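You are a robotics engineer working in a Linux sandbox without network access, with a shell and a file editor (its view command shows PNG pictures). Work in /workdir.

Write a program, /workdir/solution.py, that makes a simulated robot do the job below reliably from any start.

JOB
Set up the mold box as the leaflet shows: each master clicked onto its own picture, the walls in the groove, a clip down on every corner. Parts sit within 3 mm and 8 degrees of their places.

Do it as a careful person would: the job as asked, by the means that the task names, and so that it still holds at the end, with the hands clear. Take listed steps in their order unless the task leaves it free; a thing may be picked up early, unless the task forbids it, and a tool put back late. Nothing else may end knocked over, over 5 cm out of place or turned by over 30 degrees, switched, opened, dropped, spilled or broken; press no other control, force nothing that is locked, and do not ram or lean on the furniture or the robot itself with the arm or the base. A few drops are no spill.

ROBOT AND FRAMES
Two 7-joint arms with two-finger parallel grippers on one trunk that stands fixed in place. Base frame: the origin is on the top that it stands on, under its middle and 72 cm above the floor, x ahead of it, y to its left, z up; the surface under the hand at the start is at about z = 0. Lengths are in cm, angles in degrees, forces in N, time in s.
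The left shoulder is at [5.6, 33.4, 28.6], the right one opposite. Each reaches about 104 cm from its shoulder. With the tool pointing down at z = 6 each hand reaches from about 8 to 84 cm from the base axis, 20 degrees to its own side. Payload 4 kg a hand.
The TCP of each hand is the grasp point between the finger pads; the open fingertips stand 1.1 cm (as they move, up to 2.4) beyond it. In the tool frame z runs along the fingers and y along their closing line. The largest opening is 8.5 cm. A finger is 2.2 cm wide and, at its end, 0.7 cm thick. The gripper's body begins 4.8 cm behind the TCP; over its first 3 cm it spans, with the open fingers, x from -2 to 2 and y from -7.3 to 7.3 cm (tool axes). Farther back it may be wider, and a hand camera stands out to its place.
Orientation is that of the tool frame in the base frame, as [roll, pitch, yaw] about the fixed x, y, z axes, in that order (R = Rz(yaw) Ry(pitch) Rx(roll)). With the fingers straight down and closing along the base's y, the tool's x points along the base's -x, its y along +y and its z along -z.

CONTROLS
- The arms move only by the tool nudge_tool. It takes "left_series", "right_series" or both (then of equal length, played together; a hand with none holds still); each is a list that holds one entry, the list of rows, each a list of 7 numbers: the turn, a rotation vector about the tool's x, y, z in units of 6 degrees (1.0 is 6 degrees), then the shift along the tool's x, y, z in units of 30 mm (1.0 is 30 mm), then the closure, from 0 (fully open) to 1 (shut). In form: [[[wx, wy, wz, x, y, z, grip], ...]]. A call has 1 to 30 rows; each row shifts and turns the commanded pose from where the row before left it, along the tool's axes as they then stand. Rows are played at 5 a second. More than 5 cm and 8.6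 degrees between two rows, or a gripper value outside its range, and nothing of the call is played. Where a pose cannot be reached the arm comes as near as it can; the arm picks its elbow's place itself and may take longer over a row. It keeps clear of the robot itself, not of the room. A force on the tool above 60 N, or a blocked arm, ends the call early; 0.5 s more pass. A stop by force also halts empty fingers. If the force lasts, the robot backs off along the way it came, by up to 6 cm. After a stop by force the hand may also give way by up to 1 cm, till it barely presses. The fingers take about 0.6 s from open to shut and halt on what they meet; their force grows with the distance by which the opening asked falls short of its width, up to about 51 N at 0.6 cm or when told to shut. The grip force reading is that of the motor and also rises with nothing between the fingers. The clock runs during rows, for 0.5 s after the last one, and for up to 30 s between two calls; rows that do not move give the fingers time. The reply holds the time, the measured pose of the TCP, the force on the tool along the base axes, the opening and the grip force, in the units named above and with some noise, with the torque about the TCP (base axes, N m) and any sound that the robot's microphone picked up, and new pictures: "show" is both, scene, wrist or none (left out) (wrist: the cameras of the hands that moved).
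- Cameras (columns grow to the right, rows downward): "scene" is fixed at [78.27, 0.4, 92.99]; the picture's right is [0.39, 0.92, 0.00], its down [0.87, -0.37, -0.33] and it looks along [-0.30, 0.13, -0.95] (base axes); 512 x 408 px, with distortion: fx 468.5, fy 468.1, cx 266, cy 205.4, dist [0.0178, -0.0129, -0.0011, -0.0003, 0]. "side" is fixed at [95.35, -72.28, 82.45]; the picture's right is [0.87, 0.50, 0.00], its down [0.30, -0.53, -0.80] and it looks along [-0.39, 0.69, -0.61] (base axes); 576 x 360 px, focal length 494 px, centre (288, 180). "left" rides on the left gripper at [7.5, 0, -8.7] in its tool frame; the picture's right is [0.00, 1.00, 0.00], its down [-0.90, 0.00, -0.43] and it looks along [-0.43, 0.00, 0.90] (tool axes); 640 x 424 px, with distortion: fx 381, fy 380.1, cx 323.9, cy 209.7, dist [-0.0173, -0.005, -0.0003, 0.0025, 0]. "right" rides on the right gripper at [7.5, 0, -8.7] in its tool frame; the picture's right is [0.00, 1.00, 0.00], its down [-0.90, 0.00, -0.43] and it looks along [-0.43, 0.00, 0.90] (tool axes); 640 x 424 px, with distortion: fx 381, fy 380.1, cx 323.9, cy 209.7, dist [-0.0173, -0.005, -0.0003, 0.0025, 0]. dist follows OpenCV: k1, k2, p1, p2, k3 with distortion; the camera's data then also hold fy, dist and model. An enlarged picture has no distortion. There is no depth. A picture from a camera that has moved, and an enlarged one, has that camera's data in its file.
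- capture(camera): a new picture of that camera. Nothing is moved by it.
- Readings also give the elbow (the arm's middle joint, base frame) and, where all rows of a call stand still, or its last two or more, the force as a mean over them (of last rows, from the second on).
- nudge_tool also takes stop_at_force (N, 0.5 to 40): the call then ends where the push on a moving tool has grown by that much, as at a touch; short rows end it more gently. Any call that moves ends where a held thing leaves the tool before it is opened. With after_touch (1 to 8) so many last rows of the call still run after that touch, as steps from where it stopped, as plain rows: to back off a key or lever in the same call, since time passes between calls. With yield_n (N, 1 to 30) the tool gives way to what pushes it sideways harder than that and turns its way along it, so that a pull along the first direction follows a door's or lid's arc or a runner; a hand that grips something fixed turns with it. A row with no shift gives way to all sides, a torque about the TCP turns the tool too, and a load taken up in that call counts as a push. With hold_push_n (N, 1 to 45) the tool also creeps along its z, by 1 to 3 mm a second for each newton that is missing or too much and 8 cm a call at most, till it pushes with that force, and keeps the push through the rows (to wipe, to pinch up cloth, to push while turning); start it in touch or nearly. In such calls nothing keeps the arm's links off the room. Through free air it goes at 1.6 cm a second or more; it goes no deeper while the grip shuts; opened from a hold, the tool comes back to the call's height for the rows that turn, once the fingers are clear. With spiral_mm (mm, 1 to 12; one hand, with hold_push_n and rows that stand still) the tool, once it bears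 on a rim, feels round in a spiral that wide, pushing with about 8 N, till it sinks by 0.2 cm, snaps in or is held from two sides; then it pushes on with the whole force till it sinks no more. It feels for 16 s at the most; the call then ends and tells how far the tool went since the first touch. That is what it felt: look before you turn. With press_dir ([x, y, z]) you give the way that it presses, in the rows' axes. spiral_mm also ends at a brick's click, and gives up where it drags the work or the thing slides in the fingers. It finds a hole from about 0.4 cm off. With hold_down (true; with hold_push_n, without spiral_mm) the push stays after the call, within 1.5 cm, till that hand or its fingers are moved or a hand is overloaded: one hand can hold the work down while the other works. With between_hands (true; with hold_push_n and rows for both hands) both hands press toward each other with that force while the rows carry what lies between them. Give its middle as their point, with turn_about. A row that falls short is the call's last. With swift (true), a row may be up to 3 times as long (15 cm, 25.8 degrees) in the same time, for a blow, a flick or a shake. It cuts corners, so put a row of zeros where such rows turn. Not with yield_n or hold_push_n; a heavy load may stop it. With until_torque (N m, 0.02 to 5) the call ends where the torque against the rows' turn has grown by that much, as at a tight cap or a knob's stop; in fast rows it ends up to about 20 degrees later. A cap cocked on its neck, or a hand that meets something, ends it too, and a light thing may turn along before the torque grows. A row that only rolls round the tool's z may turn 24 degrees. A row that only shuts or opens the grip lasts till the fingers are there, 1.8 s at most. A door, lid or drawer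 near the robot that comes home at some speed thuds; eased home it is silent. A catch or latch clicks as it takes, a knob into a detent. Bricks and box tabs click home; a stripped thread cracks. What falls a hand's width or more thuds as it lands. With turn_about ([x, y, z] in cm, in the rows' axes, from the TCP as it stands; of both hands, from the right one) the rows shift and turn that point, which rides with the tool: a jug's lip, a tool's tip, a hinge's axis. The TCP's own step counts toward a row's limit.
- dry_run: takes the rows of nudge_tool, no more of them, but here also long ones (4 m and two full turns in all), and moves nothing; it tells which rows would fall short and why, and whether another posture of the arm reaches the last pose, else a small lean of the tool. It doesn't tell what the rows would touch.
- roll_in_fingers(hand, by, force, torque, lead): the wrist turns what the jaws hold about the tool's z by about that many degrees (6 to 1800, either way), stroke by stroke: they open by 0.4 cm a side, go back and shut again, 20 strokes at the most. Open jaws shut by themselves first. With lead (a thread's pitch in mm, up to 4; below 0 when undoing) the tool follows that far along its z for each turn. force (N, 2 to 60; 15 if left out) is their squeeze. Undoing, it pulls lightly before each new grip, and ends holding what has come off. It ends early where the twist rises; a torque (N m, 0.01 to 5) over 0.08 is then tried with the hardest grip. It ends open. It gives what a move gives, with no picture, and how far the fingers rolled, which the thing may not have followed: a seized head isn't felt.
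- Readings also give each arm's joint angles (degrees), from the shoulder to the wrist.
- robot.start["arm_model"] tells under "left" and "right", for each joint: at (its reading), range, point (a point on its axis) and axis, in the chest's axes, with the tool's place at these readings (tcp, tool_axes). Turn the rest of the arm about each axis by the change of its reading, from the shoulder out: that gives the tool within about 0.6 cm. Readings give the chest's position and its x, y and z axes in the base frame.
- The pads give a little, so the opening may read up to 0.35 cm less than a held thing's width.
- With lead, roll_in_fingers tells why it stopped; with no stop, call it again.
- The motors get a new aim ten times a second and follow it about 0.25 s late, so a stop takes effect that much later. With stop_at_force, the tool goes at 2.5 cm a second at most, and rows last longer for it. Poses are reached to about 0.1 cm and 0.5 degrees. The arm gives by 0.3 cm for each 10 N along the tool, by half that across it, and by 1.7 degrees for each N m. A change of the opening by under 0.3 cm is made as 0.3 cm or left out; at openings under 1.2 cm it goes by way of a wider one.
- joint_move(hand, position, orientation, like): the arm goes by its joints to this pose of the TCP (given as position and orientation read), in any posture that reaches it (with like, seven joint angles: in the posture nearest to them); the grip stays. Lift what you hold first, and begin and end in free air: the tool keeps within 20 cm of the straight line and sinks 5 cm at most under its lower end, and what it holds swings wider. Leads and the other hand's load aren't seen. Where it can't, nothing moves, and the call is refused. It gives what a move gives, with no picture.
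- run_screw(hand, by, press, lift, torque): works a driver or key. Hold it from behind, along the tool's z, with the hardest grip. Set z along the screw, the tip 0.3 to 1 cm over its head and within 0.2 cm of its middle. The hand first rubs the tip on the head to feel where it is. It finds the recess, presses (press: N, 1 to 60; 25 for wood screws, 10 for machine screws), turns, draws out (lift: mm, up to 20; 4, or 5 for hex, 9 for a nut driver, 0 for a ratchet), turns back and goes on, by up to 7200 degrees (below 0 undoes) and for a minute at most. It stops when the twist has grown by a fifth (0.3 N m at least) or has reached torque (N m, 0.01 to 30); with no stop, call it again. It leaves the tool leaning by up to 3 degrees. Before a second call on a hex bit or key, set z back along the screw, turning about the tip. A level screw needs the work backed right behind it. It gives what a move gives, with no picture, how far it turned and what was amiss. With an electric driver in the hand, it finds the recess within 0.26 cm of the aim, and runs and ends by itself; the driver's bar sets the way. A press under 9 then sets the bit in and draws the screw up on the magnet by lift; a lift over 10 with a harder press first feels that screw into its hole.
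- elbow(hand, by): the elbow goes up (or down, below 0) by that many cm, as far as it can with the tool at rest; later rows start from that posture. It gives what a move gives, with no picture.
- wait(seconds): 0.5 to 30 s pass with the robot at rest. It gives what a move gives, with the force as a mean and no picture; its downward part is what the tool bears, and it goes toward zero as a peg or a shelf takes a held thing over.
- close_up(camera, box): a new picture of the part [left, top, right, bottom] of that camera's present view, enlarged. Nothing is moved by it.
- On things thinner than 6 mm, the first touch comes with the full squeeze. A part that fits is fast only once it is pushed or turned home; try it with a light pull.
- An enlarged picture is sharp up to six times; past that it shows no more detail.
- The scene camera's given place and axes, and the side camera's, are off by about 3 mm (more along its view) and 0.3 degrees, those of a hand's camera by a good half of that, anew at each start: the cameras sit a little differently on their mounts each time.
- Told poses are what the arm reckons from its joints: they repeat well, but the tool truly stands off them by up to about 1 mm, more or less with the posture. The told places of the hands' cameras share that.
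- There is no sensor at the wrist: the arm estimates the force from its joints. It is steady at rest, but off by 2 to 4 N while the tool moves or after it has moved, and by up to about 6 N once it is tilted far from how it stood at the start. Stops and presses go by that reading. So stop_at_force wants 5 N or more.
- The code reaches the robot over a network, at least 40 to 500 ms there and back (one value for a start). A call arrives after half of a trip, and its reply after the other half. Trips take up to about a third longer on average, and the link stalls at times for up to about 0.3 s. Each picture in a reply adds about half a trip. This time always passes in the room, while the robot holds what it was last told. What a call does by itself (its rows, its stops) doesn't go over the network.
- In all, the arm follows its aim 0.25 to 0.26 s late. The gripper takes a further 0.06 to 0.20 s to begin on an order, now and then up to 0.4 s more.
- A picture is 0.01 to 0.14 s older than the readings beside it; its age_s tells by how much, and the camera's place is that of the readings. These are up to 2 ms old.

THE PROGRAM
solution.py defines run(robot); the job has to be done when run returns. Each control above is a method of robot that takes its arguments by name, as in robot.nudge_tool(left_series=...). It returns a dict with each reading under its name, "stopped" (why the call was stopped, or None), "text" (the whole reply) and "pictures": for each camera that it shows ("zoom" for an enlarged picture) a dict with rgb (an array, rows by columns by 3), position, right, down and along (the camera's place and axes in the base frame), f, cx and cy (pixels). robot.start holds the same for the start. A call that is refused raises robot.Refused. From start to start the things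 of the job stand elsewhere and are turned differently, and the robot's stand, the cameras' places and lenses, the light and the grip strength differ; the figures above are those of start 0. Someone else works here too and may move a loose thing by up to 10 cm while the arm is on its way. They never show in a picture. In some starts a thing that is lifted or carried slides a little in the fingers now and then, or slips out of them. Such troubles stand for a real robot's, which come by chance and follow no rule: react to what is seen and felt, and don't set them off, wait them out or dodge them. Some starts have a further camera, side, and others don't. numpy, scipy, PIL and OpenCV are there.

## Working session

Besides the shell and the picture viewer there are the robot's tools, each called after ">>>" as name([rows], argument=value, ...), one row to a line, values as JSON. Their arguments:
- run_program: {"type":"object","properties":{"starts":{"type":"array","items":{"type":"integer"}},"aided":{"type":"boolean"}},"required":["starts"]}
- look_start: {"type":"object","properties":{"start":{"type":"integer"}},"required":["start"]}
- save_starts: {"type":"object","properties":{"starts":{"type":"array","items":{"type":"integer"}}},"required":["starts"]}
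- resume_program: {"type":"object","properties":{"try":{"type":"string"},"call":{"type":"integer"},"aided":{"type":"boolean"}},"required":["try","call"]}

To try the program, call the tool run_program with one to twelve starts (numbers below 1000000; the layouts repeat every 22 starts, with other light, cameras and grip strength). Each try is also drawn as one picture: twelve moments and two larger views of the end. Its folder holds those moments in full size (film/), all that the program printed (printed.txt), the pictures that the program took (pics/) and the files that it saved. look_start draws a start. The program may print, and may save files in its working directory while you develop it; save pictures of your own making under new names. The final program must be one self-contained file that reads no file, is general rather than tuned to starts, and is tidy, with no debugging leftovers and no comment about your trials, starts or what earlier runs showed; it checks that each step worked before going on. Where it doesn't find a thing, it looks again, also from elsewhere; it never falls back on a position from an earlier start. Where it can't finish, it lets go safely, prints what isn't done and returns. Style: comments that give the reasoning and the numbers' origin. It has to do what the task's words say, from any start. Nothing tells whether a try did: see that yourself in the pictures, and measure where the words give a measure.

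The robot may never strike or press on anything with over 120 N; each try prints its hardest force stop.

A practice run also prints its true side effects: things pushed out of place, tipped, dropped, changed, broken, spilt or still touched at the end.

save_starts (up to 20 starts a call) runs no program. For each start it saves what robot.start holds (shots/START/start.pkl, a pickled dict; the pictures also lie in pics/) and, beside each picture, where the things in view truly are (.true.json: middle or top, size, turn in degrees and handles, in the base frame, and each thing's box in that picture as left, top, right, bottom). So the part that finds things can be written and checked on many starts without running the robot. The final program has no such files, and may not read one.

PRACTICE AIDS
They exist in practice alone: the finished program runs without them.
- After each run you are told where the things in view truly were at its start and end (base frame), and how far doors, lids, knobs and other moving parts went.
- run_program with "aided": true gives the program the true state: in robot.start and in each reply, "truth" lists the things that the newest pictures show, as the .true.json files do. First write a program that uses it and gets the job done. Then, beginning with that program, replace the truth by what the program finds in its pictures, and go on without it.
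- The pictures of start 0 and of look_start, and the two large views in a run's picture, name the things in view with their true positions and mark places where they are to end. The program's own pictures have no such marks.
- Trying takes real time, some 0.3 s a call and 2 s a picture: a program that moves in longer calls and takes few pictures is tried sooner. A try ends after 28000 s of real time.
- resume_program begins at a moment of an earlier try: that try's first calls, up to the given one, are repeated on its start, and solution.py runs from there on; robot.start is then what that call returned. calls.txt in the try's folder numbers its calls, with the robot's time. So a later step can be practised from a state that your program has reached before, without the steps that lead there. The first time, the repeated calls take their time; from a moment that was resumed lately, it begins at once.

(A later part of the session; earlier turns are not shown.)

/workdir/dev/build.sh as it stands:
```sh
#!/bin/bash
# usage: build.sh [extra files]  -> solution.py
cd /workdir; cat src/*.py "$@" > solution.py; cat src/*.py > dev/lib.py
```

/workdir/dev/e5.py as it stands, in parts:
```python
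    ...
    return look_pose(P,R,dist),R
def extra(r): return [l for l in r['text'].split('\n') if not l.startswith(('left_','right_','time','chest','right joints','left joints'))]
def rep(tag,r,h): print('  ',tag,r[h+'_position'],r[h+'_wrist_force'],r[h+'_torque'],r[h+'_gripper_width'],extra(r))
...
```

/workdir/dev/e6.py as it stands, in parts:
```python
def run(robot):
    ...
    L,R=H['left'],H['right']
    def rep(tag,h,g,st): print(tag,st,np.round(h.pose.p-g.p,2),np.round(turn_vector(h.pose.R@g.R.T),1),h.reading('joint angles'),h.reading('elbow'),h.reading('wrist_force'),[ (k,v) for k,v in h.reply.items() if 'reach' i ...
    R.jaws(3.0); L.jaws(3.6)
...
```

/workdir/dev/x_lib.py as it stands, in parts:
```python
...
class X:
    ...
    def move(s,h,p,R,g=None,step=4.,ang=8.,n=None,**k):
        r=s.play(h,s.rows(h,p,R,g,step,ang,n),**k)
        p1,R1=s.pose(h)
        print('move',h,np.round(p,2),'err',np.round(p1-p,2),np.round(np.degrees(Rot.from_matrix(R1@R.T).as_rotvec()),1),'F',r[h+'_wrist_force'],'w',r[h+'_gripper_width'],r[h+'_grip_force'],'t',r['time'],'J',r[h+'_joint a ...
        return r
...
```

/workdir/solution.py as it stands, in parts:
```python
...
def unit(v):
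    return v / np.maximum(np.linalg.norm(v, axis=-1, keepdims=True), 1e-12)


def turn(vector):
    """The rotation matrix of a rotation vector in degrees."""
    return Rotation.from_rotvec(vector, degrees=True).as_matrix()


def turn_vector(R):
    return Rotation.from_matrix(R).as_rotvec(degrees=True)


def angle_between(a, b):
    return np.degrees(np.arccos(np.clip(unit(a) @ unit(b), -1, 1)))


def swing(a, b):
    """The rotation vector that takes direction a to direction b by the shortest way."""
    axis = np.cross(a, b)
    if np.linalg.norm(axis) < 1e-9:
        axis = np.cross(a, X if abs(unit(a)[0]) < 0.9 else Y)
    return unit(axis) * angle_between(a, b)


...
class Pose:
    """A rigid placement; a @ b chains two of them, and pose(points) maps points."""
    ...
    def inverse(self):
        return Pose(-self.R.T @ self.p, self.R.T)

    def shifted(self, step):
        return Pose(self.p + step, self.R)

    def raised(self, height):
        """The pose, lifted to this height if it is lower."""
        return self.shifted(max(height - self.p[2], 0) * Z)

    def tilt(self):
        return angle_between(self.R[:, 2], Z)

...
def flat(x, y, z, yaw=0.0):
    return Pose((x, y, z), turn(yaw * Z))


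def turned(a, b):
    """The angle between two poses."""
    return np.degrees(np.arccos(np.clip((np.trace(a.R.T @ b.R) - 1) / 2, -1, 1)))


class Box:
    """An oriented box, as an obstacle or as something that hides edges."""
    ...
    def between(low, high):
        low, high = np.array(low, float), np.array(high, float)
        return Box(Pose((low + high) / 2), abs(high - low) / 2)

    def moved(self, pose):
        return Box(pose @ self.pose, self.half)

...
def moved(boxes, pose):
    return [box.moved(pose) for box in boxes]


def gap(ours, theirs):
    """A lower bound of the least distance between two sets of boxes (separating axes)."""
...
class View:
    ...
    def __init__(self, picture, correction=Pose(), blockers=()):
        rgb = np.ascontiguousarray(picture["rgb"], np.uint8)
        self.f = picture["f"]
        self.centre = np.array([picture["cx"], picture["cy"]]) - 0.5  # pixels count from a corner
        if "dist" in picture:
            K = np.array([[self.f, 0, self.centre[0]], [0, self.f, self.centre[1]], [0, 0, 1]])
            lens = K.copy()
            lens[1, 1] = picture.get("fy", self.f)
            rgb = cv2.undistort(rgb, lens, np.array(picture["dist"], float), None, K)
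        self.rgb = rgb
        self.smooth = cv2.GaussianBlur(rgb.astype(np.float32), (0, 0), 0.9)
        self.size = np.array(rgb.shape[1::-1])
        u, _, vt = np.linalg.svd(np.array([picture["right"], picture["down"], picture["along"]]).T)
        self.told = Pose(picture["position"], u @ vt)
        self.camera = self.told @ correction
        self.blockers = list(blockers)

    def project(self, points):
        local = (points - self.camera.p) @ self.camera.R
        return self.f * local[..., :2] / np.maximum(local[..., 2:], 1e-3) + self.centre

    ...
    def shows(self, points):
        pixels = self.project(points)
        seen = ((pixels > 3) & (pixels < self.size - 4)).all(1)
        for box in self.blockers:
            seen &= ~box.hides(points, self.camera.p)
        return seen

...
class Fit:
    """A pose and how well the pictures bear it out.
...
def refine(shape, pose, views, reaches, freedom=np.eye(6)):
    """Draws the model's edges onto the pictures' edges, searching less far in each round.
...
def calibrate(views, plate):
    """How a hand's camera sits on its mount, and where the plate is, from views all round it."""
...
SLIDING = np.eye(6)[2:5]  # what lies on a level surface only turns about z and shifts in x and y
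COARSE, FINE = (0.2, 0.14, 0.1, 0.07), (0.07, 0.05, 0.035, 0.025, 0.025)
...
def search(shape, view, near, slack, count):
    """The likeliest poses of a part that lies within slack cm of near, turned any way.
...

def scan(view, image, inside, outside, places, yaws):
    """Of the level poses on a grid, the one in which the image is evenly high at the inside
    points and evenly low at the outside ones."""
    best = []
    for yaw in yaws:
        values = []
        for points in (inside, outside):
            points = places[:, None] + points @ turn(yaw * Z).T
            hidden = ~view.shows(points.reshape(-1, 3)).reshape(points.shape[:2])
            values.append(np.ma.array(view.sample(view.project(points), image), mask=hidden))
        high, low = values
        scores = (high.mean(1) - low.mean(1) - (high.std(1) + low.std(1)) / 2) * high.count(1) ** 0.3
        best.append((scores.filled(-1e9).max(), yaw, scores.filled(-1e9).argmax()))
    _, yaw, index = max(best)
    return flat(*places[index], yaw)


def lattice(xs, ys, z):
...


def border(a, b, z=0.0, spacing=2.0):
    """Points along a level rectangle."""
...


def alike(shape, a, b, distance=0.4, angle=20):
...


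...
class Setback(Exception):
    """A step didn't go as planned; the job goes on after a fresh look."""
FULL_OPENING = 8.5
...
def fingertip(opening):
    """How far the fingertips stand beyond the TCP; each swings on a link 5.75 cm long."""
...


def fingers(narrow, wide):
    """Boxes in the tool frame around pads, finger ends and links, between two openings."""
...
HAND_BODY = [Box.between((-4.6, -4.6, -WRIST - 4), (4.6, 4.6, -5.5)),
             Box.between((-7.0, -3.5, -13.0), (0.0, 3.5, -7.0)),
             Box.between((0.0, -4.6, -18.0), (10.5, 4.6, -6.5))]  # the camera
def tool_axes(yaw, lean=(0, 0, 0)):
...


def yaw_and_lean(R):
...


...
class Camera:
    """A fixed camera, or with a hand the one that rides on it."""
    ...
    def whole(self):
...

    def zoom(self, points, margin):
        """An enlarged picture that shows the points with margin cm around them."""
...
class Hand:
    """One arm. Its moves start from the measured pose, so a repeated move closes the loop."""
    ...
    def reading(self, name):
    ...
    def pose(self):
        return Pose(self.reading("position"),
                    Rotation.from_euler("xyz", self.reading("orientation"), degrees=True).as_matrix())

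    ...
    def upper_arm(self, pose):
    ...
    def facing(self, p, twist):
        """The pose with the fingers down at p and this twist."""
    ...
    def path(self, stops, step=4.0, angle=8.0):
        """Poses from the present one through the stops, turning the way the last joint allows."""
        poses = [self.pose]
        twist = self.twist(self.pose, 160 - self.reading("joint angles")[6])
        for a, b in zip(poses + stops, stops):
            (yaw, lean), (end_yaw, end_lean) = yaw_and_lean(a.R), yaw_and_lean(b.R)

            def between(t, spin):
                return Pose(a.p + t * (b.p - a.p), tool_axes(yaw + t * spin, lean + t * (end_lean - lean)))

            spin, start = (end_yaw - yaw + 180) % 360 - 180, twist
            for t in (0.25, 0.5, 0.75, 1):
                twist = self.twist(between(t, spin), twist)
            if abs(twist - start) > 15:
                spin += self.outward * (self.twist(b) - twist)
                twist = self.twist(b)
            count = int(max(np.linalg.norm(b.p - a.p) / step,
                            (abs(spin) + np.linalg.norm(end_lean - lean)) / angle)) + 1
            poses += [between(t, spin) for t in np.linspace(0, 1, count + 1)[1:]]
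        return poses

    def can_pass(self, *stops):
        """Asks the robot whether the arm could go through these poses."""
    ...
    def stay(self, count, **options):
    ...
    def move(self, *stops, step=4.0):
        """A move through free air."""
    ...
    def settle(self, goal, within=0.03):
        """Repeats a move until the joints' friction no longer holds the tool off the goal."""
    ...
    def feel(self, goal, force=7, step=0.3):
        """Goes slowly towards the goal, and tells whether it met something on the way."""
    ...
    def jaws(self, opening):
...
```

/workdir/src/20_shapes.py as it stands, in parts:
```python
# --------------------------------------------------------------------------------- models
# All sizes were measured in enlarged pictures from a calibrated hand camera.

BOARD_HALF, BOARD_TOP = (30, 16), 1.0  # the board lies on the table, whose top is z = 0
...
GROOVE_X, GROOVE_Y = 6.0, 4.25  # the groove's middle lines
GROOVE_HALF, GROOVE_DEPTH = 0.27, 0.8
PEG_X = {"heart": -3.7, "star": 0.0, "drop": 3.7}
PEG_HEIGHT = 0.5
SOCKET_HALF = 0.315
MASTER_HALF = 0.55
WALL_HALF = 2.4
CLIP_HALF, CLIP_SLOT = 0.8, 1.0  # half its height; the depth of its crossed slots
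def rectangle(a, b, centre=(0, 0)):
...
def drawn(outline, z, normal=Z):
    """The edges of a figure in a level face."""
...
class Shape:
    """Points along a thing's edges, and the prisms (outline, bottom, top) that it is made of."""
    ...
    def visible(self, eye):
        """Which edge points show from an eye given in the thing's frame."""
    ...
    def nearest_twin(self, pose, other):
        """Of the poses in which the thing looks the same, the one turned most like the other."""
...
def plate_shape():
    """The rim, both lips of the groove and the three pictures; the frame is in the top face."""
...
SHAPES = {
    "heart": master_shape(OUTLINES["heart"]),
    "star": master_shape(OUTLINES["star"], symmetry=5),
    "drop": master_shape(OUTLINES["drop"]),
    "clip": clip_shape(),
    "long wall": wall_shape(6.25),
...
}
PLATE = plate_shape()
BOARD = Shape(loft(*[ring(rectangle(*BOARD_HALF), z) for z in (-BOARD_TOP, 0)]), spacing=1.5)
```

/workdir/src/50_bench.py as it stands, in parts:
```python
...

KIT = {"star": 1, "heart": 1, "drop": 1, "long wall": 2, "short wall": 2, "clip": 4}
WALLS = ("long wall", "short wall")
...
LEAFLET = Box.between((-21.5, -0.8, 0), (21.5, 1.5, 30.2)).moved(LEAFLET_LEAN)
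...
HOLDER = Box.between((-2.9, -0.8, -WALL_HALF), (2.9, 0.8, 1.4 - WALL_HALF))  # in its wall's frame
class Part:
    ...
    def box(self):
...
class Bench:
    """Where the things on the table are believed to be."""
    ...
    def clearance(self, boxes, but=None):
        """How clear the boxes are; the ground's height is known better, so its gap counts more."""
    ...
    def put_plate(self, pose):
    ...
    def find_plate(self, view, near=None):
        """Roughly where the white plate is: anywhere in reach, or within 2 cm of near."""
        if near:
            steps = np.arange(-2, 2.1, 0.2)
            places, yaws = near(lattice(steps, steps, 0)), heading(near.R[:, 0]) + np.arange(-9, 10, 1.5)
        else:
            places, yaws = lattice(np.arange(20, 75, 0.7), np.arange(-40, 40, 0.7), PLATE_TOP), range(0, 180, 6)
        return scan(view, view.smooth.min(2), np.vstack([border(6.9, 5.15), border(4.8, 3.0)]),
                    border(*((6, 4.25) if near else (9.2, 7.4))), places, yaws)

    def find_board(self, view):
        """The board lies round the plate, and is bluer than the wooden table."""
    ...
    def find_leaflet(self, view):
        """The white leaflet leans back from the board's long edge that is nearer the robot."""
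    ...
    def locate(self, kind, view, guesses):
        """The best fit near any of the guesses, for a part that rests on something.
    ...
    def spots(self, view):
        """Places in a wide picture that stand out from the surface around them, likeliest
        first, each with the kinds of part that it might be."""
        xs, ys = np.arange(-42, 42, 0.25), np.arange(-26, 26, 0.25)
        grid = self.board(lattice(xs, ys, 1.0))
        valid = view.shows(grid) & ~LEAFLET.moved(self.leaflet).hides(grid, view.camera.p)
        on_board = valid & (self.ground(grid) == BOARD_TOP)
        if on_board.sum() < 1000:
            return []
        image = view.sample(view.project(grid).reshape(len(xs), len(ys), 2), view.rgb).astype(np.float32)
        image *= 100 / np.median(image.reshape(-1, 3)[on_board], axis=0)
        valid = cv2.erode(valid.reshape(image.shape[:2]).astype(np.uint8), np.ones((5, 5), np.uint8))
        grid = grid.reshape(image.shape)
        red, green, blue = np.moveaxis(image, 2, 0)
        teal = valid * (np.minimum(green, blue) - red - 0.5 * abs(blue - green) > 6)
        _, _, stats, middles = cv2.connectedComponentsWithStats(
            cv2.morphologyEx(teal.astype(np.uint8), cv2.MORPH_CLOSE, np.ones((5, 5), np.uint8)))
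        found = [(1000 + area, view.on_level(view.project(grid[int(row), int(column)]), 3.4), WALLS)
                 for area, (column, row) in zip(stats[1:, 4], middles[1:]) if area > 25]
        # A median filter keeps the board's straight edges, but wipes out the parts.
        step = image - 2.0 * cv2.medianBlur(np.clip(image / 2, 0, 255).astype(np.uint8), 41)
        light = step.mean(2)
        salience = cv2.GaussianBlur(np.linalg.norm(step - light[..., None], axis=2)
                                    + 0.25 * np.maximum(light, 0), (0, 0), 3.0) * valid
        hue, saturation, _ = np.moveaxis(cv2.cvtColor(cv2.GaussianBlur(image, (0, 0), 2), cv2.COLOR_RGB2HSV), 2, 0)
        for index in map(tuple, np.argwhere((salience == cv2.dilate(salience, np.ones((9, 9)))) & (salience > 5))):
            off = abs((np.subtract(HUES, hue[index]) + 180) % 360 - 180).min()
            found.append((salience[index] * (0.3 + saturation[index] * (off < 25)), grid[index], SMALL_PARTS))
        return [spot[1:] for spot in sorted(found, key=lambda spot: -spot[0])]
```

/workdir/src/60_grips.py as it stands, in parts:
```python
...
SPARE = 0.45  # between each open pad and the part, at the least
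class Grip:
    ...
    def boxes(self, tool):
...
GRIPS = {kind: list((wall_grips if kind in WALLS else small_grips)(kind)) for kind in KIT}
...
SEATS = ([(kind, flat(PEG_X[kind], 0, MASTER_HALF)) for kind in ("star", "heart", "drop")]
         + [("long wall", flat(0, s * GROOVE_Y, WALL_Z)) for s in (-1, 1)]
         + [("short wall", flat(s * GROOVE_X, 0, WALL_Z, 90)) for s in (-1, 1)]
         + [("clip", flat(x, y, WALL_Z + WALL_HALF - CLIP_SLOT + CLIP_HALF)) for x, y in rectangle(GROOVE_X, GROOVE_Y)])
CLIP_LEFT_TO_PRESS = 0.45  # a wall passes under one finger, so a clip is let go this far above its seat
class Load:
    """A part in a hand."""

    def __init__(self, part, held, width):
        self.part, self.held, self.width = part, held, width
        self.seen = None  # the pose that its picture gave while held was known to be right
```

```bash
cd /workdir && python - <<'E'
s=open('src/50_bench.py').read()
s=s.replace("border(*((6, 4.25) if near else (9.2, 7.4))), places, yaws)","outside, places, yaws)")
s=s.replace("""np.arange(-9, 10, 1.5)
""","""np.arange(-9, 10, 1.5)
            outside = np.vstack([border(GROOVE_X, GROOVE_Y), border(7.9, 6.15)])
""")
s=s.replace("""range(0, 180, 6)
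""","""range(0, 180, 6)
            outside = border(9.2, 7.4)
""")
open('src/50_bench.py','w').write(s)
E
cat > src/70_survey.py <<'E'


# -------------------------------------------------------------------------- moving about

OVER_ALL = Box.between((0, -100, 0), (120, 100, 7.2))  # the finished box is 7 cm high
RESTING_JOINTS = [-13, 8, 0, 88, 0, 84, 145]  # elbow up and a little outward, for either arm
# The share of a model's edges that a true fit finds. Walls show fewer, being translucent.
CONVINCING = {"star": 0.75, "heart": 0.75, "drop": 0.75, "clip": 0.68, "long wall": 0.5, "short wall": 0.5}


class Robot:
    """The arms and cameras at the bench: getting about, and finding things."""

    def __init__(self, robot):
        self.robot = robot
        self.hands = [Hand(robot, side) for side in ("left", "right")]
        self.cameras = [Camera(robot, name) for name in ("scene", "side") if name in robot.start["pictures"]]
        self.bench = Bench()
        self.mirages = []  # what a far camera took for a part, and a close look didn't find

    def other(self, hand):
        return self.hands[hand is self.hands[0]]

    def route(self, hand, goal):
        """Up, across and down to the goal, no higher than needed, so that nothing can fall far."""
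        obstacles = [OVER_ALL]
        if self.bench.leaflet:
            obstacles.append(LEAFLET.moved(self.bench.leaflet))
        if not self.other(hand).parked:
            obstacles += self.other(hand).boxes(self.other(hand).pose)
        for height in range(10 if self.bench.leaflet else 36, 39, 2):
            up, across = hand.pose.raised(height), goal.raised(height)
            poses = hand.path([up, across], 6, 20)[len(hand.path([up], 6, 20)) - 1:]
            if all(gap(hand.boxes(pose), obstacles) > 0.8 for pose in poses):
                break
        return [up, across, goal]

    def travel(self, hand, goal, alone=True):
        if alone:
            self.park(self.other(hand))
        hand.move(*self.route(hand, goal))
        hand.settle(goal, 0.3)

    def park(self, hand):
        """Takes the hand aside, out of the scene camera's view, and resets the arm's posture."""
        if hand.parked:
            return
        hand.move(*self.route(hand, hand.facing(np.array([42, 42 * hand.outward, 36]), 35)))
        if abs(hand.reading("joint angles") - RESTING_JOINTS).max() > 30:
            try:
                hand.reply = self.robot.joint_move(hand=hand.side, position=hand.reading("position").tolist(),
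                                                   orientation=hand.reading("orientation").tolist(),
                                                   like=RESTING_JOINTS)
            except self.robot.Refused:
                pass  # the arm works in its present posture too
        hand.parked = True

    def handiest(self, p):
        return min(self.hands, key=lambda hand: hand.strain(hand.facing(p, 160)))

    def sight_plate(self, camera, guess, load=None):
        """The plate's pose in an enlarged picture, or None if it isn't near the guess."""
        view = camera.zoom(guess(PLATE.corners), 2.0)
        view.blockers += [part.shape.box.moved(guess @ part.seat) for part in self.bench.parts if part.seat]
        if load:
            view.blockers.append(load)
        fits = [Fit(PLATE, refine(PLATE, guess, [view], COARSE + FINE, SLIDING), [view])]
        if fits[0].quality < 0.85 or not self.bench.plate:
            near = self.bench.find_plate(view, guess)
            # Only the pictures tell its ends apart; once they are covered, it is known anyway.
            for yaw in (0,) if any(part.seat for part in self.bench.parts) else (0, 180):
                fits.append(Fit(PLATE, refine(PLATE, near @ flat(0, 0, 0, yaw), [view], COARSE + FINE, SLIDING), [view]))
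        best = max(fits, key=lambda fit: fit.merit)
        dbg('plate', camera.name, [round(f.quality, 2) for f in fits], round(best.length), D(guess.inverse() @ best.pose), view=view, items=[(PLATE, best.pose)])  #dbg
        return best.pose if best.quality > 0.6 and best.length > 15 else None

    def find_plate(self):
        for camera in self.cameras * 2:
            pose = self.bench.plate and self.sight_plate(camera, self.bench.plate)
            if not pose:
                guess = self.bench.find_plate(camera.whole())
                if self.bench.plate and turned(guess, self.bench.plate) > 90:
                    guess = guess @ flat(0, 0, 0, 180)
                pose = self.sight_plate(camera, guess)
            if pose:
                return self.bench.put_plate(pose)
        raise Setback("the plate isn't to be seen")

    def get_bearings(self):
        """Finds plate, board and leaflet, and uses the plate to correct every camera's pose."""
        bench = self.bench
        for hand in self.hands:
            self.park(hand)
        self.find_plate()
        view = self.cameras[0].whole()
        bench.find_board(view)
        bench.find_leaflet(view)
        for hand in self.hands:
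            views = []
            for twist in (40, 140, 240):
                self.travel(hand, hand.facing(bench.plate.p + 12 * Z, twist))
                if not views:
                    bench.plate = self.sight_plate(hand.camera, bench.plate) or bench.plate
                views.append(hand.camera.zoom(bench.plate(PLATE.corners), 2.0))
            hand.camera.correction, bench.plate = calibrate(views, bench.plate)
            dbg('calibrated', D(hand.camera.correction), D(bench.plate), Fit(PLATE, bench.plate, views).quality)  #dbg
            if Fit(PLATE, bench.plate, views).quality < 0.75:
                hand.camera.correction = Pose()
                raise Setback("the plate has moved")
        self.park(hand)
        for camera in self.cameras:
            seen = self.sight_plate(camera, bench.plate)
            if seen and np.linalg.norm(seen.p - bench.plate.p) < 2:
                camera.correction = camera.mount.inverse() @ bench.plate @ seen.inverse() @ camera.mount @ camera.correction
        view = self.cameras[0].whole()
        bench.find_board(view)
        bench.find_leaflet(view)

    def picture_of(self, camera, points, margin, but=None):
        """An enlarged picture that knows which walls and holders are in the way."""
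        view = camera.zoom(points, margin)
        view.blockers += [part.box for part in self.bench.parts if part.kind in WALLS and part is not but]
        view.blockers += self.bench.holders
        return view

    def sight_part(self, camera, part):
        """Looks for a part where it is believed to be. Returns the picture if it is there."""
        view = self.picture_of(camera, part.pose(part.shape.corners), 1.5, part)
        fit = self.bench.locate(part.kind, view, [part.pose])
        if not fit or fit.quality < CONVINCING[part.kind] + 0.08:
            guesses = [part.pose, *search(part.shape, view, part.pose.p, 1.4, 8)]
            fit = self.bench.locate(part.kind, view, guesses)
        dbg('sight', camera.name, part.kind, fit and (round(fit.quality, 2), D(fit.pose), D(part.pose.inverse() @ fit.pose)), truth(part.kind, part.pose), view=view, items=[(part.shape, fit.pose if fit else part.pose)])  #dbg
        if not fit or fit.quality < CONVINCING[part.kind] - 0.08:
            return None
        part.keyed &= part.kind != "star" or alike(part.shape, fit.pose, part.pose, 1.0, 15)
        part.pose = part.shape.nearest_twin(fit.pose, part.pose)
        return view

    def missing(self):
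        return [kind for kind, count in KIT.items() if sum(part.kind == kind for part in self.bench.parts) < count]

    def discover(self, camera, thorough):
        """Examines what stands out in a camera's view until the kit is complete."""
        bench = self.bench
        for spot, kinds in bench.spots(camera.whole())[:45 if thorough else 25]:
            wall = kinds == WALLS
            if not set(kinds) & set(self.missing()):
                continue
            if any(gap([Box(Pose(spot), (0, 0, 0))], [part.box]) < 0.4 for part in bench.parts
                   if (part.kind in WALLS) == wall):
                continue
            # From afar the plate's pictures look like masters.
            if not camera.hand and np.linalg.norm(bench.plate([(x, 0, 0) for x in PEG_X.values()]) - spot, axis=1).min() < 1.6:
                continue
            view = self.picture_of(camera, spot, 10 if wall else 3.5)
            fits = [(kind, bench.locate(kind, view, search(SHAPES[kind], view, spot, 4 if wall else 1.4, 8)))
                    for kind in kinds]
            kind, fit = max(((kind, fit) for kind, fit in fits if fit), key=lambda pair: pair[1].merit, default=(None, None))
            dbg('spot', camera.name, np.round(spot, 1), fit and (kind, round(fit.quality, 2), round(fit.length), D(fit.pose), truth(kind, fit.pose)), view=view, items=[(SHAPES[kind], fit.pose)] if fit else [])  #dbg
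            if kind not in self.missing() or fit.quality < CONVINCING[kind] or fit.length < 6:
                continue
            part = Part(kind, fit.pose)
            if any(np.linalg.norm(other.pose.p - part.pose.p) < 1.0 for other in bench.parts) or any(
                    mirage.kind == kind and not camera.hand and alike(part.shape, mirage.pose, part.pose, 1.0)
                    for mirage in self.mirages):
                continue
            bench.parts.append(part)
            if wall and part.pose.tilt() < 10 and abs(part.pose.p[2] - BOARD_TOP - WALL_HALF) < 0.3:
                holder = HOLDER.moved(part.pose)
                if all(np.linalg.norm(holder.pose.p - other.pose.p) > 3.5 for other in bench.holders):
                    bench.holders.append(holder)

    def survey(self):
        """Checks the loose parts from afar and finds the missing ones, from close by if need be."""
        bench = self.bench
        for hand in self.hands:
            self.park(hand)
        self.find_plate()
        for part in [part for part in bench.parts if not part.seat]:
            if not self.sight_part(self.cameras[0], part):
                bench.parts.remove(part)
        for camera in self.cameras:
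            if self.missing():
                self.discover(camera, False)
        for x, y in itertools.product((0, -22, 22), (-9, 9)):
            if self.missing():
                above = bench.board((x, y, 24))
                hand = self.handiest(above)
                self.travel(hand, hand.facing(above, 20))
                self.discover(hand.camera, True)
E
cat > src/80_job.py <<'E'


# -------------------------------------------------------------------------------- the job

STIFFNESS = 19.0  # N for each cm that the tool is held back from its aim
PRESS = 45  # push fits take up to this many N
ROOM = 0.3  # kept between the hand and other things, where there is a choice


def upright(pose):
    return pose.tilt() < 8


def rising(tool):
    """The way out from a grip: upward, but along the pads."""
    return unit(Z - tool.R[:, 1] * tool.R[2, 1])


class Job(Robot):
    # Planning

    def cost(self, hand, grip, tool, part, room=ROOM):
        """What it costs to have the tool at this pose; infinite if it doesn't fit there."""
        strain = hand.strain(tool)
        if strain == np.inf or self.bench.clearance(grip.boxes(tool) + [hand.upper_arm(tool)], part) < room:
            return np.inf
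        return strain + (angle_between(tool.R[:, 2], -Z) / 45) ** 2

    def picks(self, part, grips, room=ROOM):
        """The ways to take hold of the part where it lies, as (cost, hand, grip), cheapest first."""
        ways = []
        for grip in grips:
            tool = part.pose @ grip.pose
            if tool.R[2, 2] < -0.5 and abs(tool.R[2, 1]) < 0.45:  # leaning less than 60 and 27 degrees
                ways += [(grip.cost + hand.strain(tool) + 0.3 * hand.parked + 2 * abs(tool.R[2, 1])
                          + (angle_between(tool.R[:, 2], -Z) / 45) ** 2, hand, grip) for hand in self.hands]
        for cost, hand, grip in sorted(ways, key=lambda way: way[0]):
            if cost < np.inf and self.cost(hand, grip, part.pose @ grip.pose, part, room) < np.inf:
                yield cost, hand, grip

    def release_pose(self, part, seat):
        return (self.bench.plate @ seat).shifted(CLIP_LEFT_TO_PRESS * (part.kind == "clip") * Z)

    def seatings(self, hand, grip, part, seat, held):
        """The turns of the seat that a hand holding the part so can serve, as (cost, seat)."""
        twins = [seat] if part.kind == "star" and part.keyed else [seat @ Pose(R=S) for S in part.shape.symmetry]
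        ways = [(self.cost(hand, grip, self.release_pose(part, twin) @ held.inverse(), part, 0.05), twin) for twin in twins]
        return sorted((way for way in ways if way[0] < np.inf), key=lambda way: way[0])

    def free_places(self, part):
        """Roomy places on the board, those near the plate first."""
        places = self.bench.board(lattice(np.arange(-24, 25, 3), np.arange(-11, 12, 2), 0))
        obstacles = self.bench.obstacles(part)
        scores = [min(gap([Box(Pose(p), (0, 0, 0))], obstacles), 5.5) - 0.03 * np.linalg.norm(p - self.bench.plate.p)
                  - 0.03 * np.linalg.norm(p - part.pose.p) for p in places]
        chosen = []
        for p in places[np.argsort(scores)[::-1]]:
            if len(chosen) < 3 and all(np.linalg.norm(p - other) > 8 for other in chosen):
                chosen.append(p)
        return chosen

    def restings(self, hand, grip, part, places, held):
        """Where a hand holding the part so can stand it upright, as (cost, the part's pose)."""
        if part.kind in WALLS:
            poses = [holder.pose @ HOLDER.pose.inverse() @ flat(0, 0, 0, yaw) for holder in self.bench.holders
                     if all(gap([holder], [other.box]) > 0 for other in self.bench.parts if other is not part)
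                     for yaw in (0, 180)]
        else:
            poses = [Pose(p + part.shape.box.half[2] * Z, self.bench.plate.R @ turn(yaw * Z))
                     for p in places for yaw in range(0, 360, 30)]
        # A fingertip may touch down just before the part does.
        ways = [(self.cost(hand, grip, pose.shifted(0.25 * Z) @ held.inverse(), part)
                 + turned(pose, self.bench.plate) / 200, pose)
                for pose in poses if (pose @ held.inverse()).R[2, 2] < -0.5]
        return sorted((way for way in ways if way[0] < np.inf), key=lambda way: way[0])

    def plan(self, parts, seat):
        """Which of these parts to take, with which hand and grip, and whether it can go straight
        to its seat. If not it is first stood upright somewhere else, by one hand or by both."""
        for room in (ROOM, 0.05):
            ways = [(cost + onward[0][0], part, hand, grip, self.release_pose(part, onward[0][1]))
                    for part in parts if upright(part.pose)
                    for cost, hand, grip in self.picks(part, [grip for grip in GRIPS[part.kind] if grip.neat], room)
                    for onward in [self.seatings(hand, grip, part, seat, grip.pose.inverse())] if onward]
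            if way := self.first_in_reach(ways):
                return *way, "seat"
            ways = []
            for part in parts:
                places = self.free_places(part)
                grips = [grip for grip in GRIPS[part.kind] if grip.pose.R[2, 2] < -0.5]
                for cost, hand, grip in itertools.islice(self.picks(part, grips, room), 40):
                    onward = self.restings(hand, grip, part, places, grip.pose.inverse())
                    ways += [(cost + more, part, hand, grip, pose) for more, pose in onward[:1]]
            if way := self.first_in_reach(ways):
                return *way, "rest"
            ways = [(cost, part, hand, grip, part.pose) for part in parts if part.pose.tilt() > 60
                    for cost, hand, grip in itertools.islice(self.picks(part, GRIPS[part.kind], room), 10)]
            if way := self.first_in_reach(ways):
                return *way, "pass"
        return None

    def first_in_reach(self, ways):
        for cost, part, hand, grip, goal in sorted(ways, key=lambda way: way[0])[:10]:
            start, end = part.pose @ grip.pose, goal @ grip.pose
            if hand.can_pass(start.raised(14), start, start.raised(14), end.raised(14), end):
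                dbg('plan', part.kind, hand.side, round(cost, 2), 'grip', D(grip.pose), round(grip.width, 2), 'twists', round(hand.twist(start)), round(hand.twist(end)))  #dbg
                return part, hand, grip
            dbg('out of reach', hand.side, round(hand.twist(start)), round(hand.twist(end)))  #dbg
        return None

    # Taking hold

    def pick(self, part, hand, grip):
        """Takes hold of the part. Returns False if a close look shows that the plan doesn't fit it."""
        shape, planned = part.shape, part.pose
        tool = part.pose @ grip.pose
        roomy = self.bench.clearance(moved(fingers(grip.width, grip.width + 4 * SPARE), tool), part) > ROOM
        hand.jaws(grip.width + (4 if roomy else 2) * SPARE + 0.1)
        # A standing wall shows its ends best from a little to one side.
        aside = 3.5 * tool.R[:, 1] * (part.kind in WALLS)
        self.travel(hand, tool.shifted(6.5 * Z + aside))
        far = self.sight_part(hand.camera, part)
        if not far:
            self.bench.parts.remove(part)
            self.mirages.append(part)
            raise Setback(f"the {part.kind} isn't where it was")
        if not alike(shape, part.pose, planned, 1.0, 12):
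            return False
        tool = part.pose @ grip.pose
        depth = 3.0 if part.kind in WALLS else 2.0
        hand.move(tool.shifted(depth * rising(tool) + 3 * Z), tool.shifted(depth * rising(tool)))
        near = self.picture_of(hand.camera, part.pose(shape.corners), 0.8, part)
        # Two views give the height as this arm reckons it, which may be 1 mm off the true one.
        level = max(abs(part.pose.R[2])) > 0.999
        fit = Fit(shape, refine(shape, part.pose, [far, near], COARSE[2:] + FINE, np.eye(6)[2 * level:]), [near])
        dbg('near', round(fit.quality, 2), D(fit.pose), D(part.pose.inverse() @ fit.pose), view=near, items=[(shape, fit.pose)])  #dbg
        if fit.quality < CONVINCING[part.kind] - 0.15:
            raise Setback(f"the {part.kind} has moved")
        if np.linalg.norm(fit.pose.p - part.pose.p) < 0.3:
            part.pose = fit.pose
        tool = part.pose @ grip.pose
        hand.settle(tool.shifted(depth * rising(tool)), 0.12)
        if hand.feel(tool, 10, 0.5):
            raise Setback(f"the fingers met something beside the {part.kind}")
        hand.settle(tool, 0.06)
        hand.jaws(0)
        dbg('gripped', hand.opening, round(grip.width, 2), hand.reading('grip_force'), hand.reading('wrist_force'))  #dbg
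        if not -0.4 < hand.opening - grip.width < 0.2 and (grip.neat or hand.opening < 0.3):
            raise Setback(f"the fingers missed the {part.kind}")
        self.note_load(hand, part, grip, level)
        hand.move(hand.pose.shifted(depth * rising(tool)), step=1.0)
        return True

    def note_load(self, hand, part, grip, level):
        """Finds how the part sits in the hand after the pads have pushed it straight."""
        held = hand.pose.inverse() @ part.pose
        squared = turn(swing(held.R @ grip.pose.R[:, 1], Y)) @ held.R
        held = Pose(held.p - Y * (held.p + squared @ grip.pose.p)[1], squared)
        hand.load = Load(part, held, hand.opening, grip)
        view = hand.camera.zoom((hand.pose @ held)(part.shape.corners), 0.8)
        if part.kind not in WALLS:
            pose = refine(part.shape, hand.pose @ held, [view], COARSE + FINE, SLIDING if level else np.eye(6))
            dbg('held', round(Fit(part.shape, pose, [view]).quality, 2), D(held.inverse() @ hand.pose.inverse() @ pose), view=view, items=[(part.shape, pose)])  #dbg
            hand.load.held = hand.pose.inverse() @ pose
        hand.load.seen = self.fit_load(hand, view, [hand.load.held]).pose

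    def fit_load(self, hand, view, guesses):
        """The best fit of the load in a picture of the hand's own camera, in the tool's frame."""
        part, (x, y, z), none = hand.load.part, hand.pose.R.T, np.zeros(3)
        freedom = np.array([[*y, *none], [*none, *x], [*none, *z]]) if part.kind in WALLS else np.eye(6)
        fit = max((Fit(part.shape, refine(part.shape, hand.pose @ guess, [view], COARSE[1:] + FINE, freedom), [view])
                   for guess in guesses), key=lambda fit: fit.merit)
        dbg('load', round(fit.quality, 2), D(hand.load.held.inverse() @ hand.pose.inverse() @ fit.pose), view=view, items=[(part.shape, fit.pose)])  #dbg
        fit.pose = hand.pose.inverse() @ fit.pose
        return fit

    def check_load(self, hand):
        """Looks whether the load has slid in the fingers, and takes that into account."""
        load = hand.load
        view = hand.camera.zoom((hand.pose @ load.held)(load.part.shape.corners), 1.0)
        fit = self.fit_load(hand, view, [load.seen])
        if fit.quality < CONVINCING[load.part.kind]:
            fit = self.fit_load(hand, view, [load.seen.shifted((x, 0, z)) for x in (0, -0.3, 0.3) for z in (0, 0.3, 0.6)])
        if fit.quality < CONVINCING[load.part.kind] - 0.2:
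            raise Setback(f"the {load.part.kind} has turned in the fingers")
        before, after = (view.project((hand.pose @ pose)(load.part.shape.corners)) for pose in (load.seen, fit.pose))
        slide = np.linalg.norm(after - before, axis=1).max() * 14 / view.f  # the load is about 14 cm away
        dbg('slide', round(slide, 3), hand.opening)  #dbg
        if slide > 0.05:
            load.held, load.seen = fit.pose @ load.seen.inverse() @ load.held, fit.pose

    # Letting go

    def ease(self, hand):
        """Takes the push off the tool, which would otherwise spring down when it lets go."""
        for _ in range(4):
            push = hand.reading("wrist_force")[2]
            if push < 5:
                break
            hand.move(hand.pose.shifted((push - 3) / STIFFNESS * Z))

    def let_go(self, hand):
        load = hand.load
        self.ease(hand)
        load.part.pose, hand.load = hand.pose @ load.held, None
        hand.jaws(hand.opening + 2 * SPARE + 0.1)
        hand.move(hand.pose.shifted(3.5 * rising(hand.pose)), step=1.5)

    def rest(self, hand):
        """Stands the load upright on a free part of the board, or a wall in a holder."""
        load, part = hand.load, hand.load.part
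        ways = self.restings(hand, load.grip, part, self.free_places(part), load.held)
        if not ways:
            raise Setback(f"there is no place to put the {part.kind} down")
        pose = ways[0][1]
        self.travel(hand, (pose @ load.held.inverse()).shifted(3 * Z))
        self.check_load(hand)
        tool = pose @ load.held.inverse()
        hand.settle(tool.shifted(2.5 * Z), 0.1)
        hand.feel(tool.shifted(-0.5 * Z), 5)
        self.let_go(hand)
        part.pose = pose

    # Both hands

    def meet(self, giver, offers):
        """Holds the load out so that the other hand can be in one of the offered poses (given in
        the part's frame), and brings that hand to 6 cm short of it. Returns that offer's index."""
        taker, load, ways = self.other(giver), giver.load, []
        middle = np.array([max(self.bench.board.p[0] + 3, 50), np.clip(self.bench.board.p[1], -8, 8), 0])
        for height, lean, yaw in itertools.product((16, 19, 24), (90, 45, 0), range(0, 360, 15)):
            R = tool_axes(yaw, -taker.outward * lean * X)
            for index, offer in enumerate(offers):
                pose = Pose(middle + height * Z, R @ offer.R.T)
                ours, theirs = pose @ load.held.inverse(), pose @ offer
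                if ours.R[2, 2] < 0.2 and ours.R[1, 2] * giver.outward < 0.1:
                    ways.append((giver.strain(ours) + taker.strain(theirs) + height / 4, index, ours, theirs))
        obstacles = [OVER_ALL, LEAFLET.moved(self.bench.leaflet)]
        for cost, index, ours, theirs in sorted(ways, key=lambda way: way[0]):
            short = theirs.shifted(-6 * theirs.R[:, 2])
            if (cost < np.inf and gap(giver.boxes(ours) + taker.boxes(short), obstacles) > 1
                    and giver.can_pass(*self.route(giver, ours)) and taker.can_pass(short)):
                dbg('meet', round(cost, 2), np.round(ours.p), round(giver.twist(ours)), round(taker.twist(theirs)))  #dbg
                self.travel(giver, ours)
                self.check_load(giver)
                self.travel(taker, short.shifted(-6 * theirs.R[:, 2]), alone=False)
                taker.move(short)
                return index
        raise Setback("the hands find no way to meet")

    def sight_offer(self, giver):
        """The other hand's picture of the load, and the load's pose as that hand reckons it."""
        shape, pose = giver.load.part.shape, giver.pose @ giver.load.held
        view = self.other(giver).camera.zoom(pose(shape.corners), 1.0)
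        view.blockers += moved(fingers(giver.opening + 0.1, giver.opening + 0.1), giver.pose)
        fit = max((Fit(shape, refine(shape, pose.shifted(view.camera.R @ (a, b, 0)), [view], COARSE + FINE), [view])
                   for a in (0, -0.3, 0.3) for b in (0, -0.3, 0.3)), key=lambda fit: fit.merit)
        dbg('offer', round(fit.quality, 2), D(pose.inverse() @ fit.pose), view=view, items=[(shape, fit.pose)])  #dbg
        if fit.quality < 0.45:
            raise Setback(f"the {giver.load.part.kind} doesn't show to the other hand")
        return view, fit.pose

    def read_socket(self, hand):
        """The star looks the same in five turns, but its square socket fits the peg in only one."""
        self.other(hand).jaws(FULL_OPENING)
        self.meet(hand, [Pose((0, 0, -1), turn(yaw * Z)) for yaw in range(0, 360, 30)])
        view, pose = self.sight_offer(hand)
        turns = [Pose(R=S) for S in hand.load.part.shape.symmetry]
        merits = [Fit(SOCKET, refine(SOCKET, pose @ twin, [view], FINE, np.eye(6)[3:]), [view], 0.02).quality for twin in turns]
        dbg('socket', np.round(merits, 2), view=view, items=[(SOCKET, pose @ turns[np.argmax(merits)])])  #dbg
        twin = turns[np.argmax(merits)]
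        hand.load.held, hand.load.seen = hand.load.held @ twin, hand.load.seen @ twin
        hand.load.part.keyed = True
        self.withdraw(self.other(hand))

    def withdraw(self, hand):
        hand.move(hand.pose.shifted(-6 * hand.pose.R[:, 2]), step=2)
        self.park(hand)

    def hand_over(self, giver):
        """Passes a part that lay upside down or flat to the other hand, which takes it from its top."""
        taker, load, part = self.other(giver), giver.load, giver.load.part
        theirs = moved(fingers(load.width, load.width + 2 * SPARE) + HAND_BODY, load.held.inverse())
        grips = [grip for grip in GRIPS[part.kind] if grip.pose.R[2, 2] < -0.99 and gap(grip.boxes(grip.pose), theirs) > 0.08]
        grips = sorted(grips, key=lambda grip: grip.cost)[:6]
        taker.jaws(max((grip.width for grip in grips), default=0) + 2.0)
        grip = grips[self.meet(giver, [grip.pose for grip in grips])]
        for short in (2.0, 0.0):
            part.pose = self.sight_offer(giver)[1]
            tool = part.pose @ grip.pose
            taker.settle(tool.shifted(-2.0 * tool.R[:, 2]), 0.06)
        if taker.feel(tool):
            raise Setback("the hands touched each other")
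        taker.settle(tool, 0.06)
        taker.jaws(0)
        if taker.opening < 0.3:
            raise Setback(f"the other hand missed the {part.kind}")
        giver.load = None
        giver.jaws(load.width + 2 * SPARE)
        self.withdraw(giver)
        taker.stay(2)
        taker.load = Load(part, grip.pose.inverse(), taker.opening, grip)
        taker.load.seen = taker.load.held
        return taker

    # Putting in place

    def watch_plate(self, hand):
        load = hand.load and hand.load.part.shape.box.moved(hand.pose @ hand.load.held)
        pose = self.sight_plate(hand.camera, self.bench.plate, load)
        if not pose:
            raise Setback("the plate isn't where it was")
        self.bench.put_plate(pose)

    def insert(self, hand, seat):
        """Lowers the load into its seat, and pushes it in as far as the fingers can."""
        load, part = hand.load, hand.load.part
        # How high above its seat the part first meets what it has to slide into.
        entry = {"long wall": GROOVE_DEPTH, "short wall": 2 * WALL_HALF, "clip": CLIP_SLOT}.get(part.kind, PEG_HEIGHT)
        home = CLIP_LEFT_TO_PRESS * (part.kind == "clip")

        def tool(height):
            return (self.bench.plate @ seat).shifted(height * Z) @ load.held.inverse()

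        def height():
            return (hand.pose @ load.held).p[2] - (self.bench.plate @ seat).p[2]

        self.travel(hand, tool(entry + 2.0))
        for attempt in range(3):
            self.watch_plate(hand)
            self.check_load(hand)
            hand.settle(tool(entry + 1.5), 0.15)
            hand.feel(tool(entry + 0.3))
            hand.settle(tool(max(height(), entry + 0.3)))
            hand.feel(tool(home - 0.2), step=0.2)
            dbg('lowered', part.kind, round(height(), 2), hand.reading('wrist_force'), D(tool(height()).inverse() @ hand.pose), said(hand))  #dbg
            if height() > entry - 0.25:
                hand.stay(5, hold_push_n=12, spiral_mm=3)
                dbg('spiral', round(height(), 2), hand.reading('wrist_force'), D(tool(height()).inverse() @ hand.pose), said(hand))  #dbg
            if height() < entry - 0.25:
                return
            hand.move(tool(entry + 2.0), step=1.5)
        raise Setback(f"the {part.kind} doesn't go in")

    def press(self, hand, part):
        """Pushes the part home with the shut fingertips."""
        top = (self.bench.plate @ part.seat)(part.shape.box.half * Z) + fingertip(0) * Z
        hand.jaws(0)
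        tool = Pose(top, hand.pose.levelled_down())
        hand.settle(tool.shifted(1.5 * Z), 0.1)
        hand.feel(tool.shifted(-0.3 * Z))
        dbg('touch', round(hand.pose.p[2] - top[2], 2), hand.reading('wrist_force'), said(hand))  #dbg
        for force in (15, 25, 35, PRESS):
            hand.stay(5, hold_push_n=force)
            dbg('press', force, np.round(hand.pose.p - top, 2), hand.reading('wrist_force'), said(hand))  #dbg
            if "click" in hand.reply["text"]:
                break
        self.ease(hand)
        hand.move(tool.shifted(3 * Z), step=1.5)

    def fill(self, kind, seat):
        """One go at getting a part of this kind nearer to this seat."""
        bench = self.bench
        plan = self.plan([part for part in bench.parts if part.kind == kind and not part.seat], seat)
        if not plan:
            raise Setback(f"no {kind} can be taken")
        part, hand, grip, purpose = plan
        if not self.pick(part, hand, grip):
            return
        if purpose == "pass":
            hand = self.hand_over(hand)
        if purpose == "seat":
            if not part.keyed:
                self.read_socket(hand)
            for _, twin in self.seatings(hand, grip, part, seat, hand.load.held)[:1]:
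                self.insert(hand, twin)
                self.let_go(hand)
                part.seat = twin
                self.press(hand, part)
                self.watch_plate(hand)
                dbg('SEATED', kind, truth(kind, part.pose))  #dbg
                return
        self.rest(hand)

    def recover(self):
        for hand in self.hands:
            if hand.load:
                part, hand.load = hand.load.part, None
                if hand.opening > 0.25:
                    raise RuntimeError("still holding")
            hand.move(hand.pose.shifted(3 * Z))
        self.survey()

    def work(self):
        self.get_bearings()
        self.survey()
        for kind, seat in SEATS:
            for _ in range(6):
                if any(part.seat and np.allclose(part.seat.p, seat.p) for part in self.bench.parts):
                    break
                try:
                    self.fill(kind, seat)
                except Setback as setback:
                    print(setback)
                    dbg('SETBACK', setback, [(h.opening, said(h)) for h in self.hands])  #dbg
                    self.recover()
        for hand in self.hands:
            self.park(hand)


def run(robot):
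    robot = wrap(robot)  #dbg
    Job(robot).work()
E
python - <<'E'
s=open('/workdir/src/80_job.py').read()
s=s.replace("hand.pose.levelled_down()","tool_axes(yaw_and_lean(hand.pose.R)[0])")
open('/workdir/src/80_job.py','w').write(s)
s=open('/workdir/src/60_grips.py').read()
s=s.replace("""part, held, width):
        self.part, self.held, self.width = part, held, width""","""part, held, width, grip):
        self.part, self.held, self.width, self.grip = part, held, width, grip""")
open('/workdir/src/60_grips.py','w').write(s)
s=open('/workdir/src/20_shapes.py').read()
s=s.replace("PLATE = plate_shape()\n","PLATE = plate_shape()\nSOCKET = Shape(drawn(rectangle(SOCKET_HALF, SOCKET_HALF), -MASTER_HALF, -Z), spacing=0.05)\n")
open('/workdir/src/20_shapes.py','w').write(s)
E
cat > dev/debug.py <<'E'


import builtins, time as _time, os as _os
_S = {'n': 0, 't': 0.0, 'truth': [], 'log': None, 'k': 0}
def D(p):
    return '<%s|%s>' % (' '.join('%.2f' % v for v in p.p), ' '.join('%.1f' % v for v in turn_vector(p.R)))
def said(h):
    skip = ('time', 'left_', 'right_', 'chest', 'left joints', 'right joints', 'truth', 'pictures')
    return ' / '.join(l[:200] for l in h.reply['text'].split('\n') if not l.startswith(skip))
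def truth(kind, pose):
    c = [t for t in _S['truth'] if kind in t['name']]
    if not c: return ''
    t = min(c, key=lambda t: np.linalg.norm(t['centre'] - pose.p))
    return 'TRUE %s y%s t%s' % (t['centre'], t['yaw'], t['tilt'])
def dbg(*a, view=None, items=()):
    if _S['log'] is None: _S['log'] = open('log.txt', 'w')
    tag = ''
    if view is not None:
        _S['k'] += 1; tag = '[o%03d]' % _S['k']
        im = view.rgb[:, :, ::-1].copy()
        for shape, pose in items:
            P = pose(shape.points[shape.visible(pose.inverse()(view.camera.p))]); P = P[view.shows(P)] if len(P) else P
            for u in view.project(P): cv2.circle(im, tuple(int(x) for x in np.round(u * 8)), 9, (0, 255, 0), -1, cv2.LINE_AA, 3)
        cv2.imwrite('o%03d.jpg' % _S['k'], im, [cv2.IMWRITE_JPEG_QUALITY, 80])
    txt = ' '.join(str(x) for x in a).replace('np.float64', '').replace('np.float32', '').replace("'", '')
    builtins.print('#%d %.0fs' % (_S['n'], _S['t']), txt, tag, file=_S['log'], flush=True)
class wrap:
    def __init__(s, r): s._r = r
    def __getattr__(s, k):
        v = getattr(s._r, k)
        if k in ('start', 'Refused') or not callable(v): return v
        def f(**kw):
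            _S['n'] += 1
            r = v(**kw)
            if 'time' in r: _S['t'] = r['time']
            if r.get('truth'): _S['truth'] = r['truth']
            extra = [l[:160] for l in r['text'].split('\n') if l.startswith(('sound', 'heard', 'stopped')) or 'out of reach' in l] if k != 'dry_run' else []
            if extra: dbg('  >', k, {a: b for a, b in kw.items() if 'series' not in a}, extra)
            return r
        return f
E
dev/build.sh dev/debug.py; python -m pyflakes solution.py 2>/dev/null | head; python -c "import solution"
```

```text
(no output)
```

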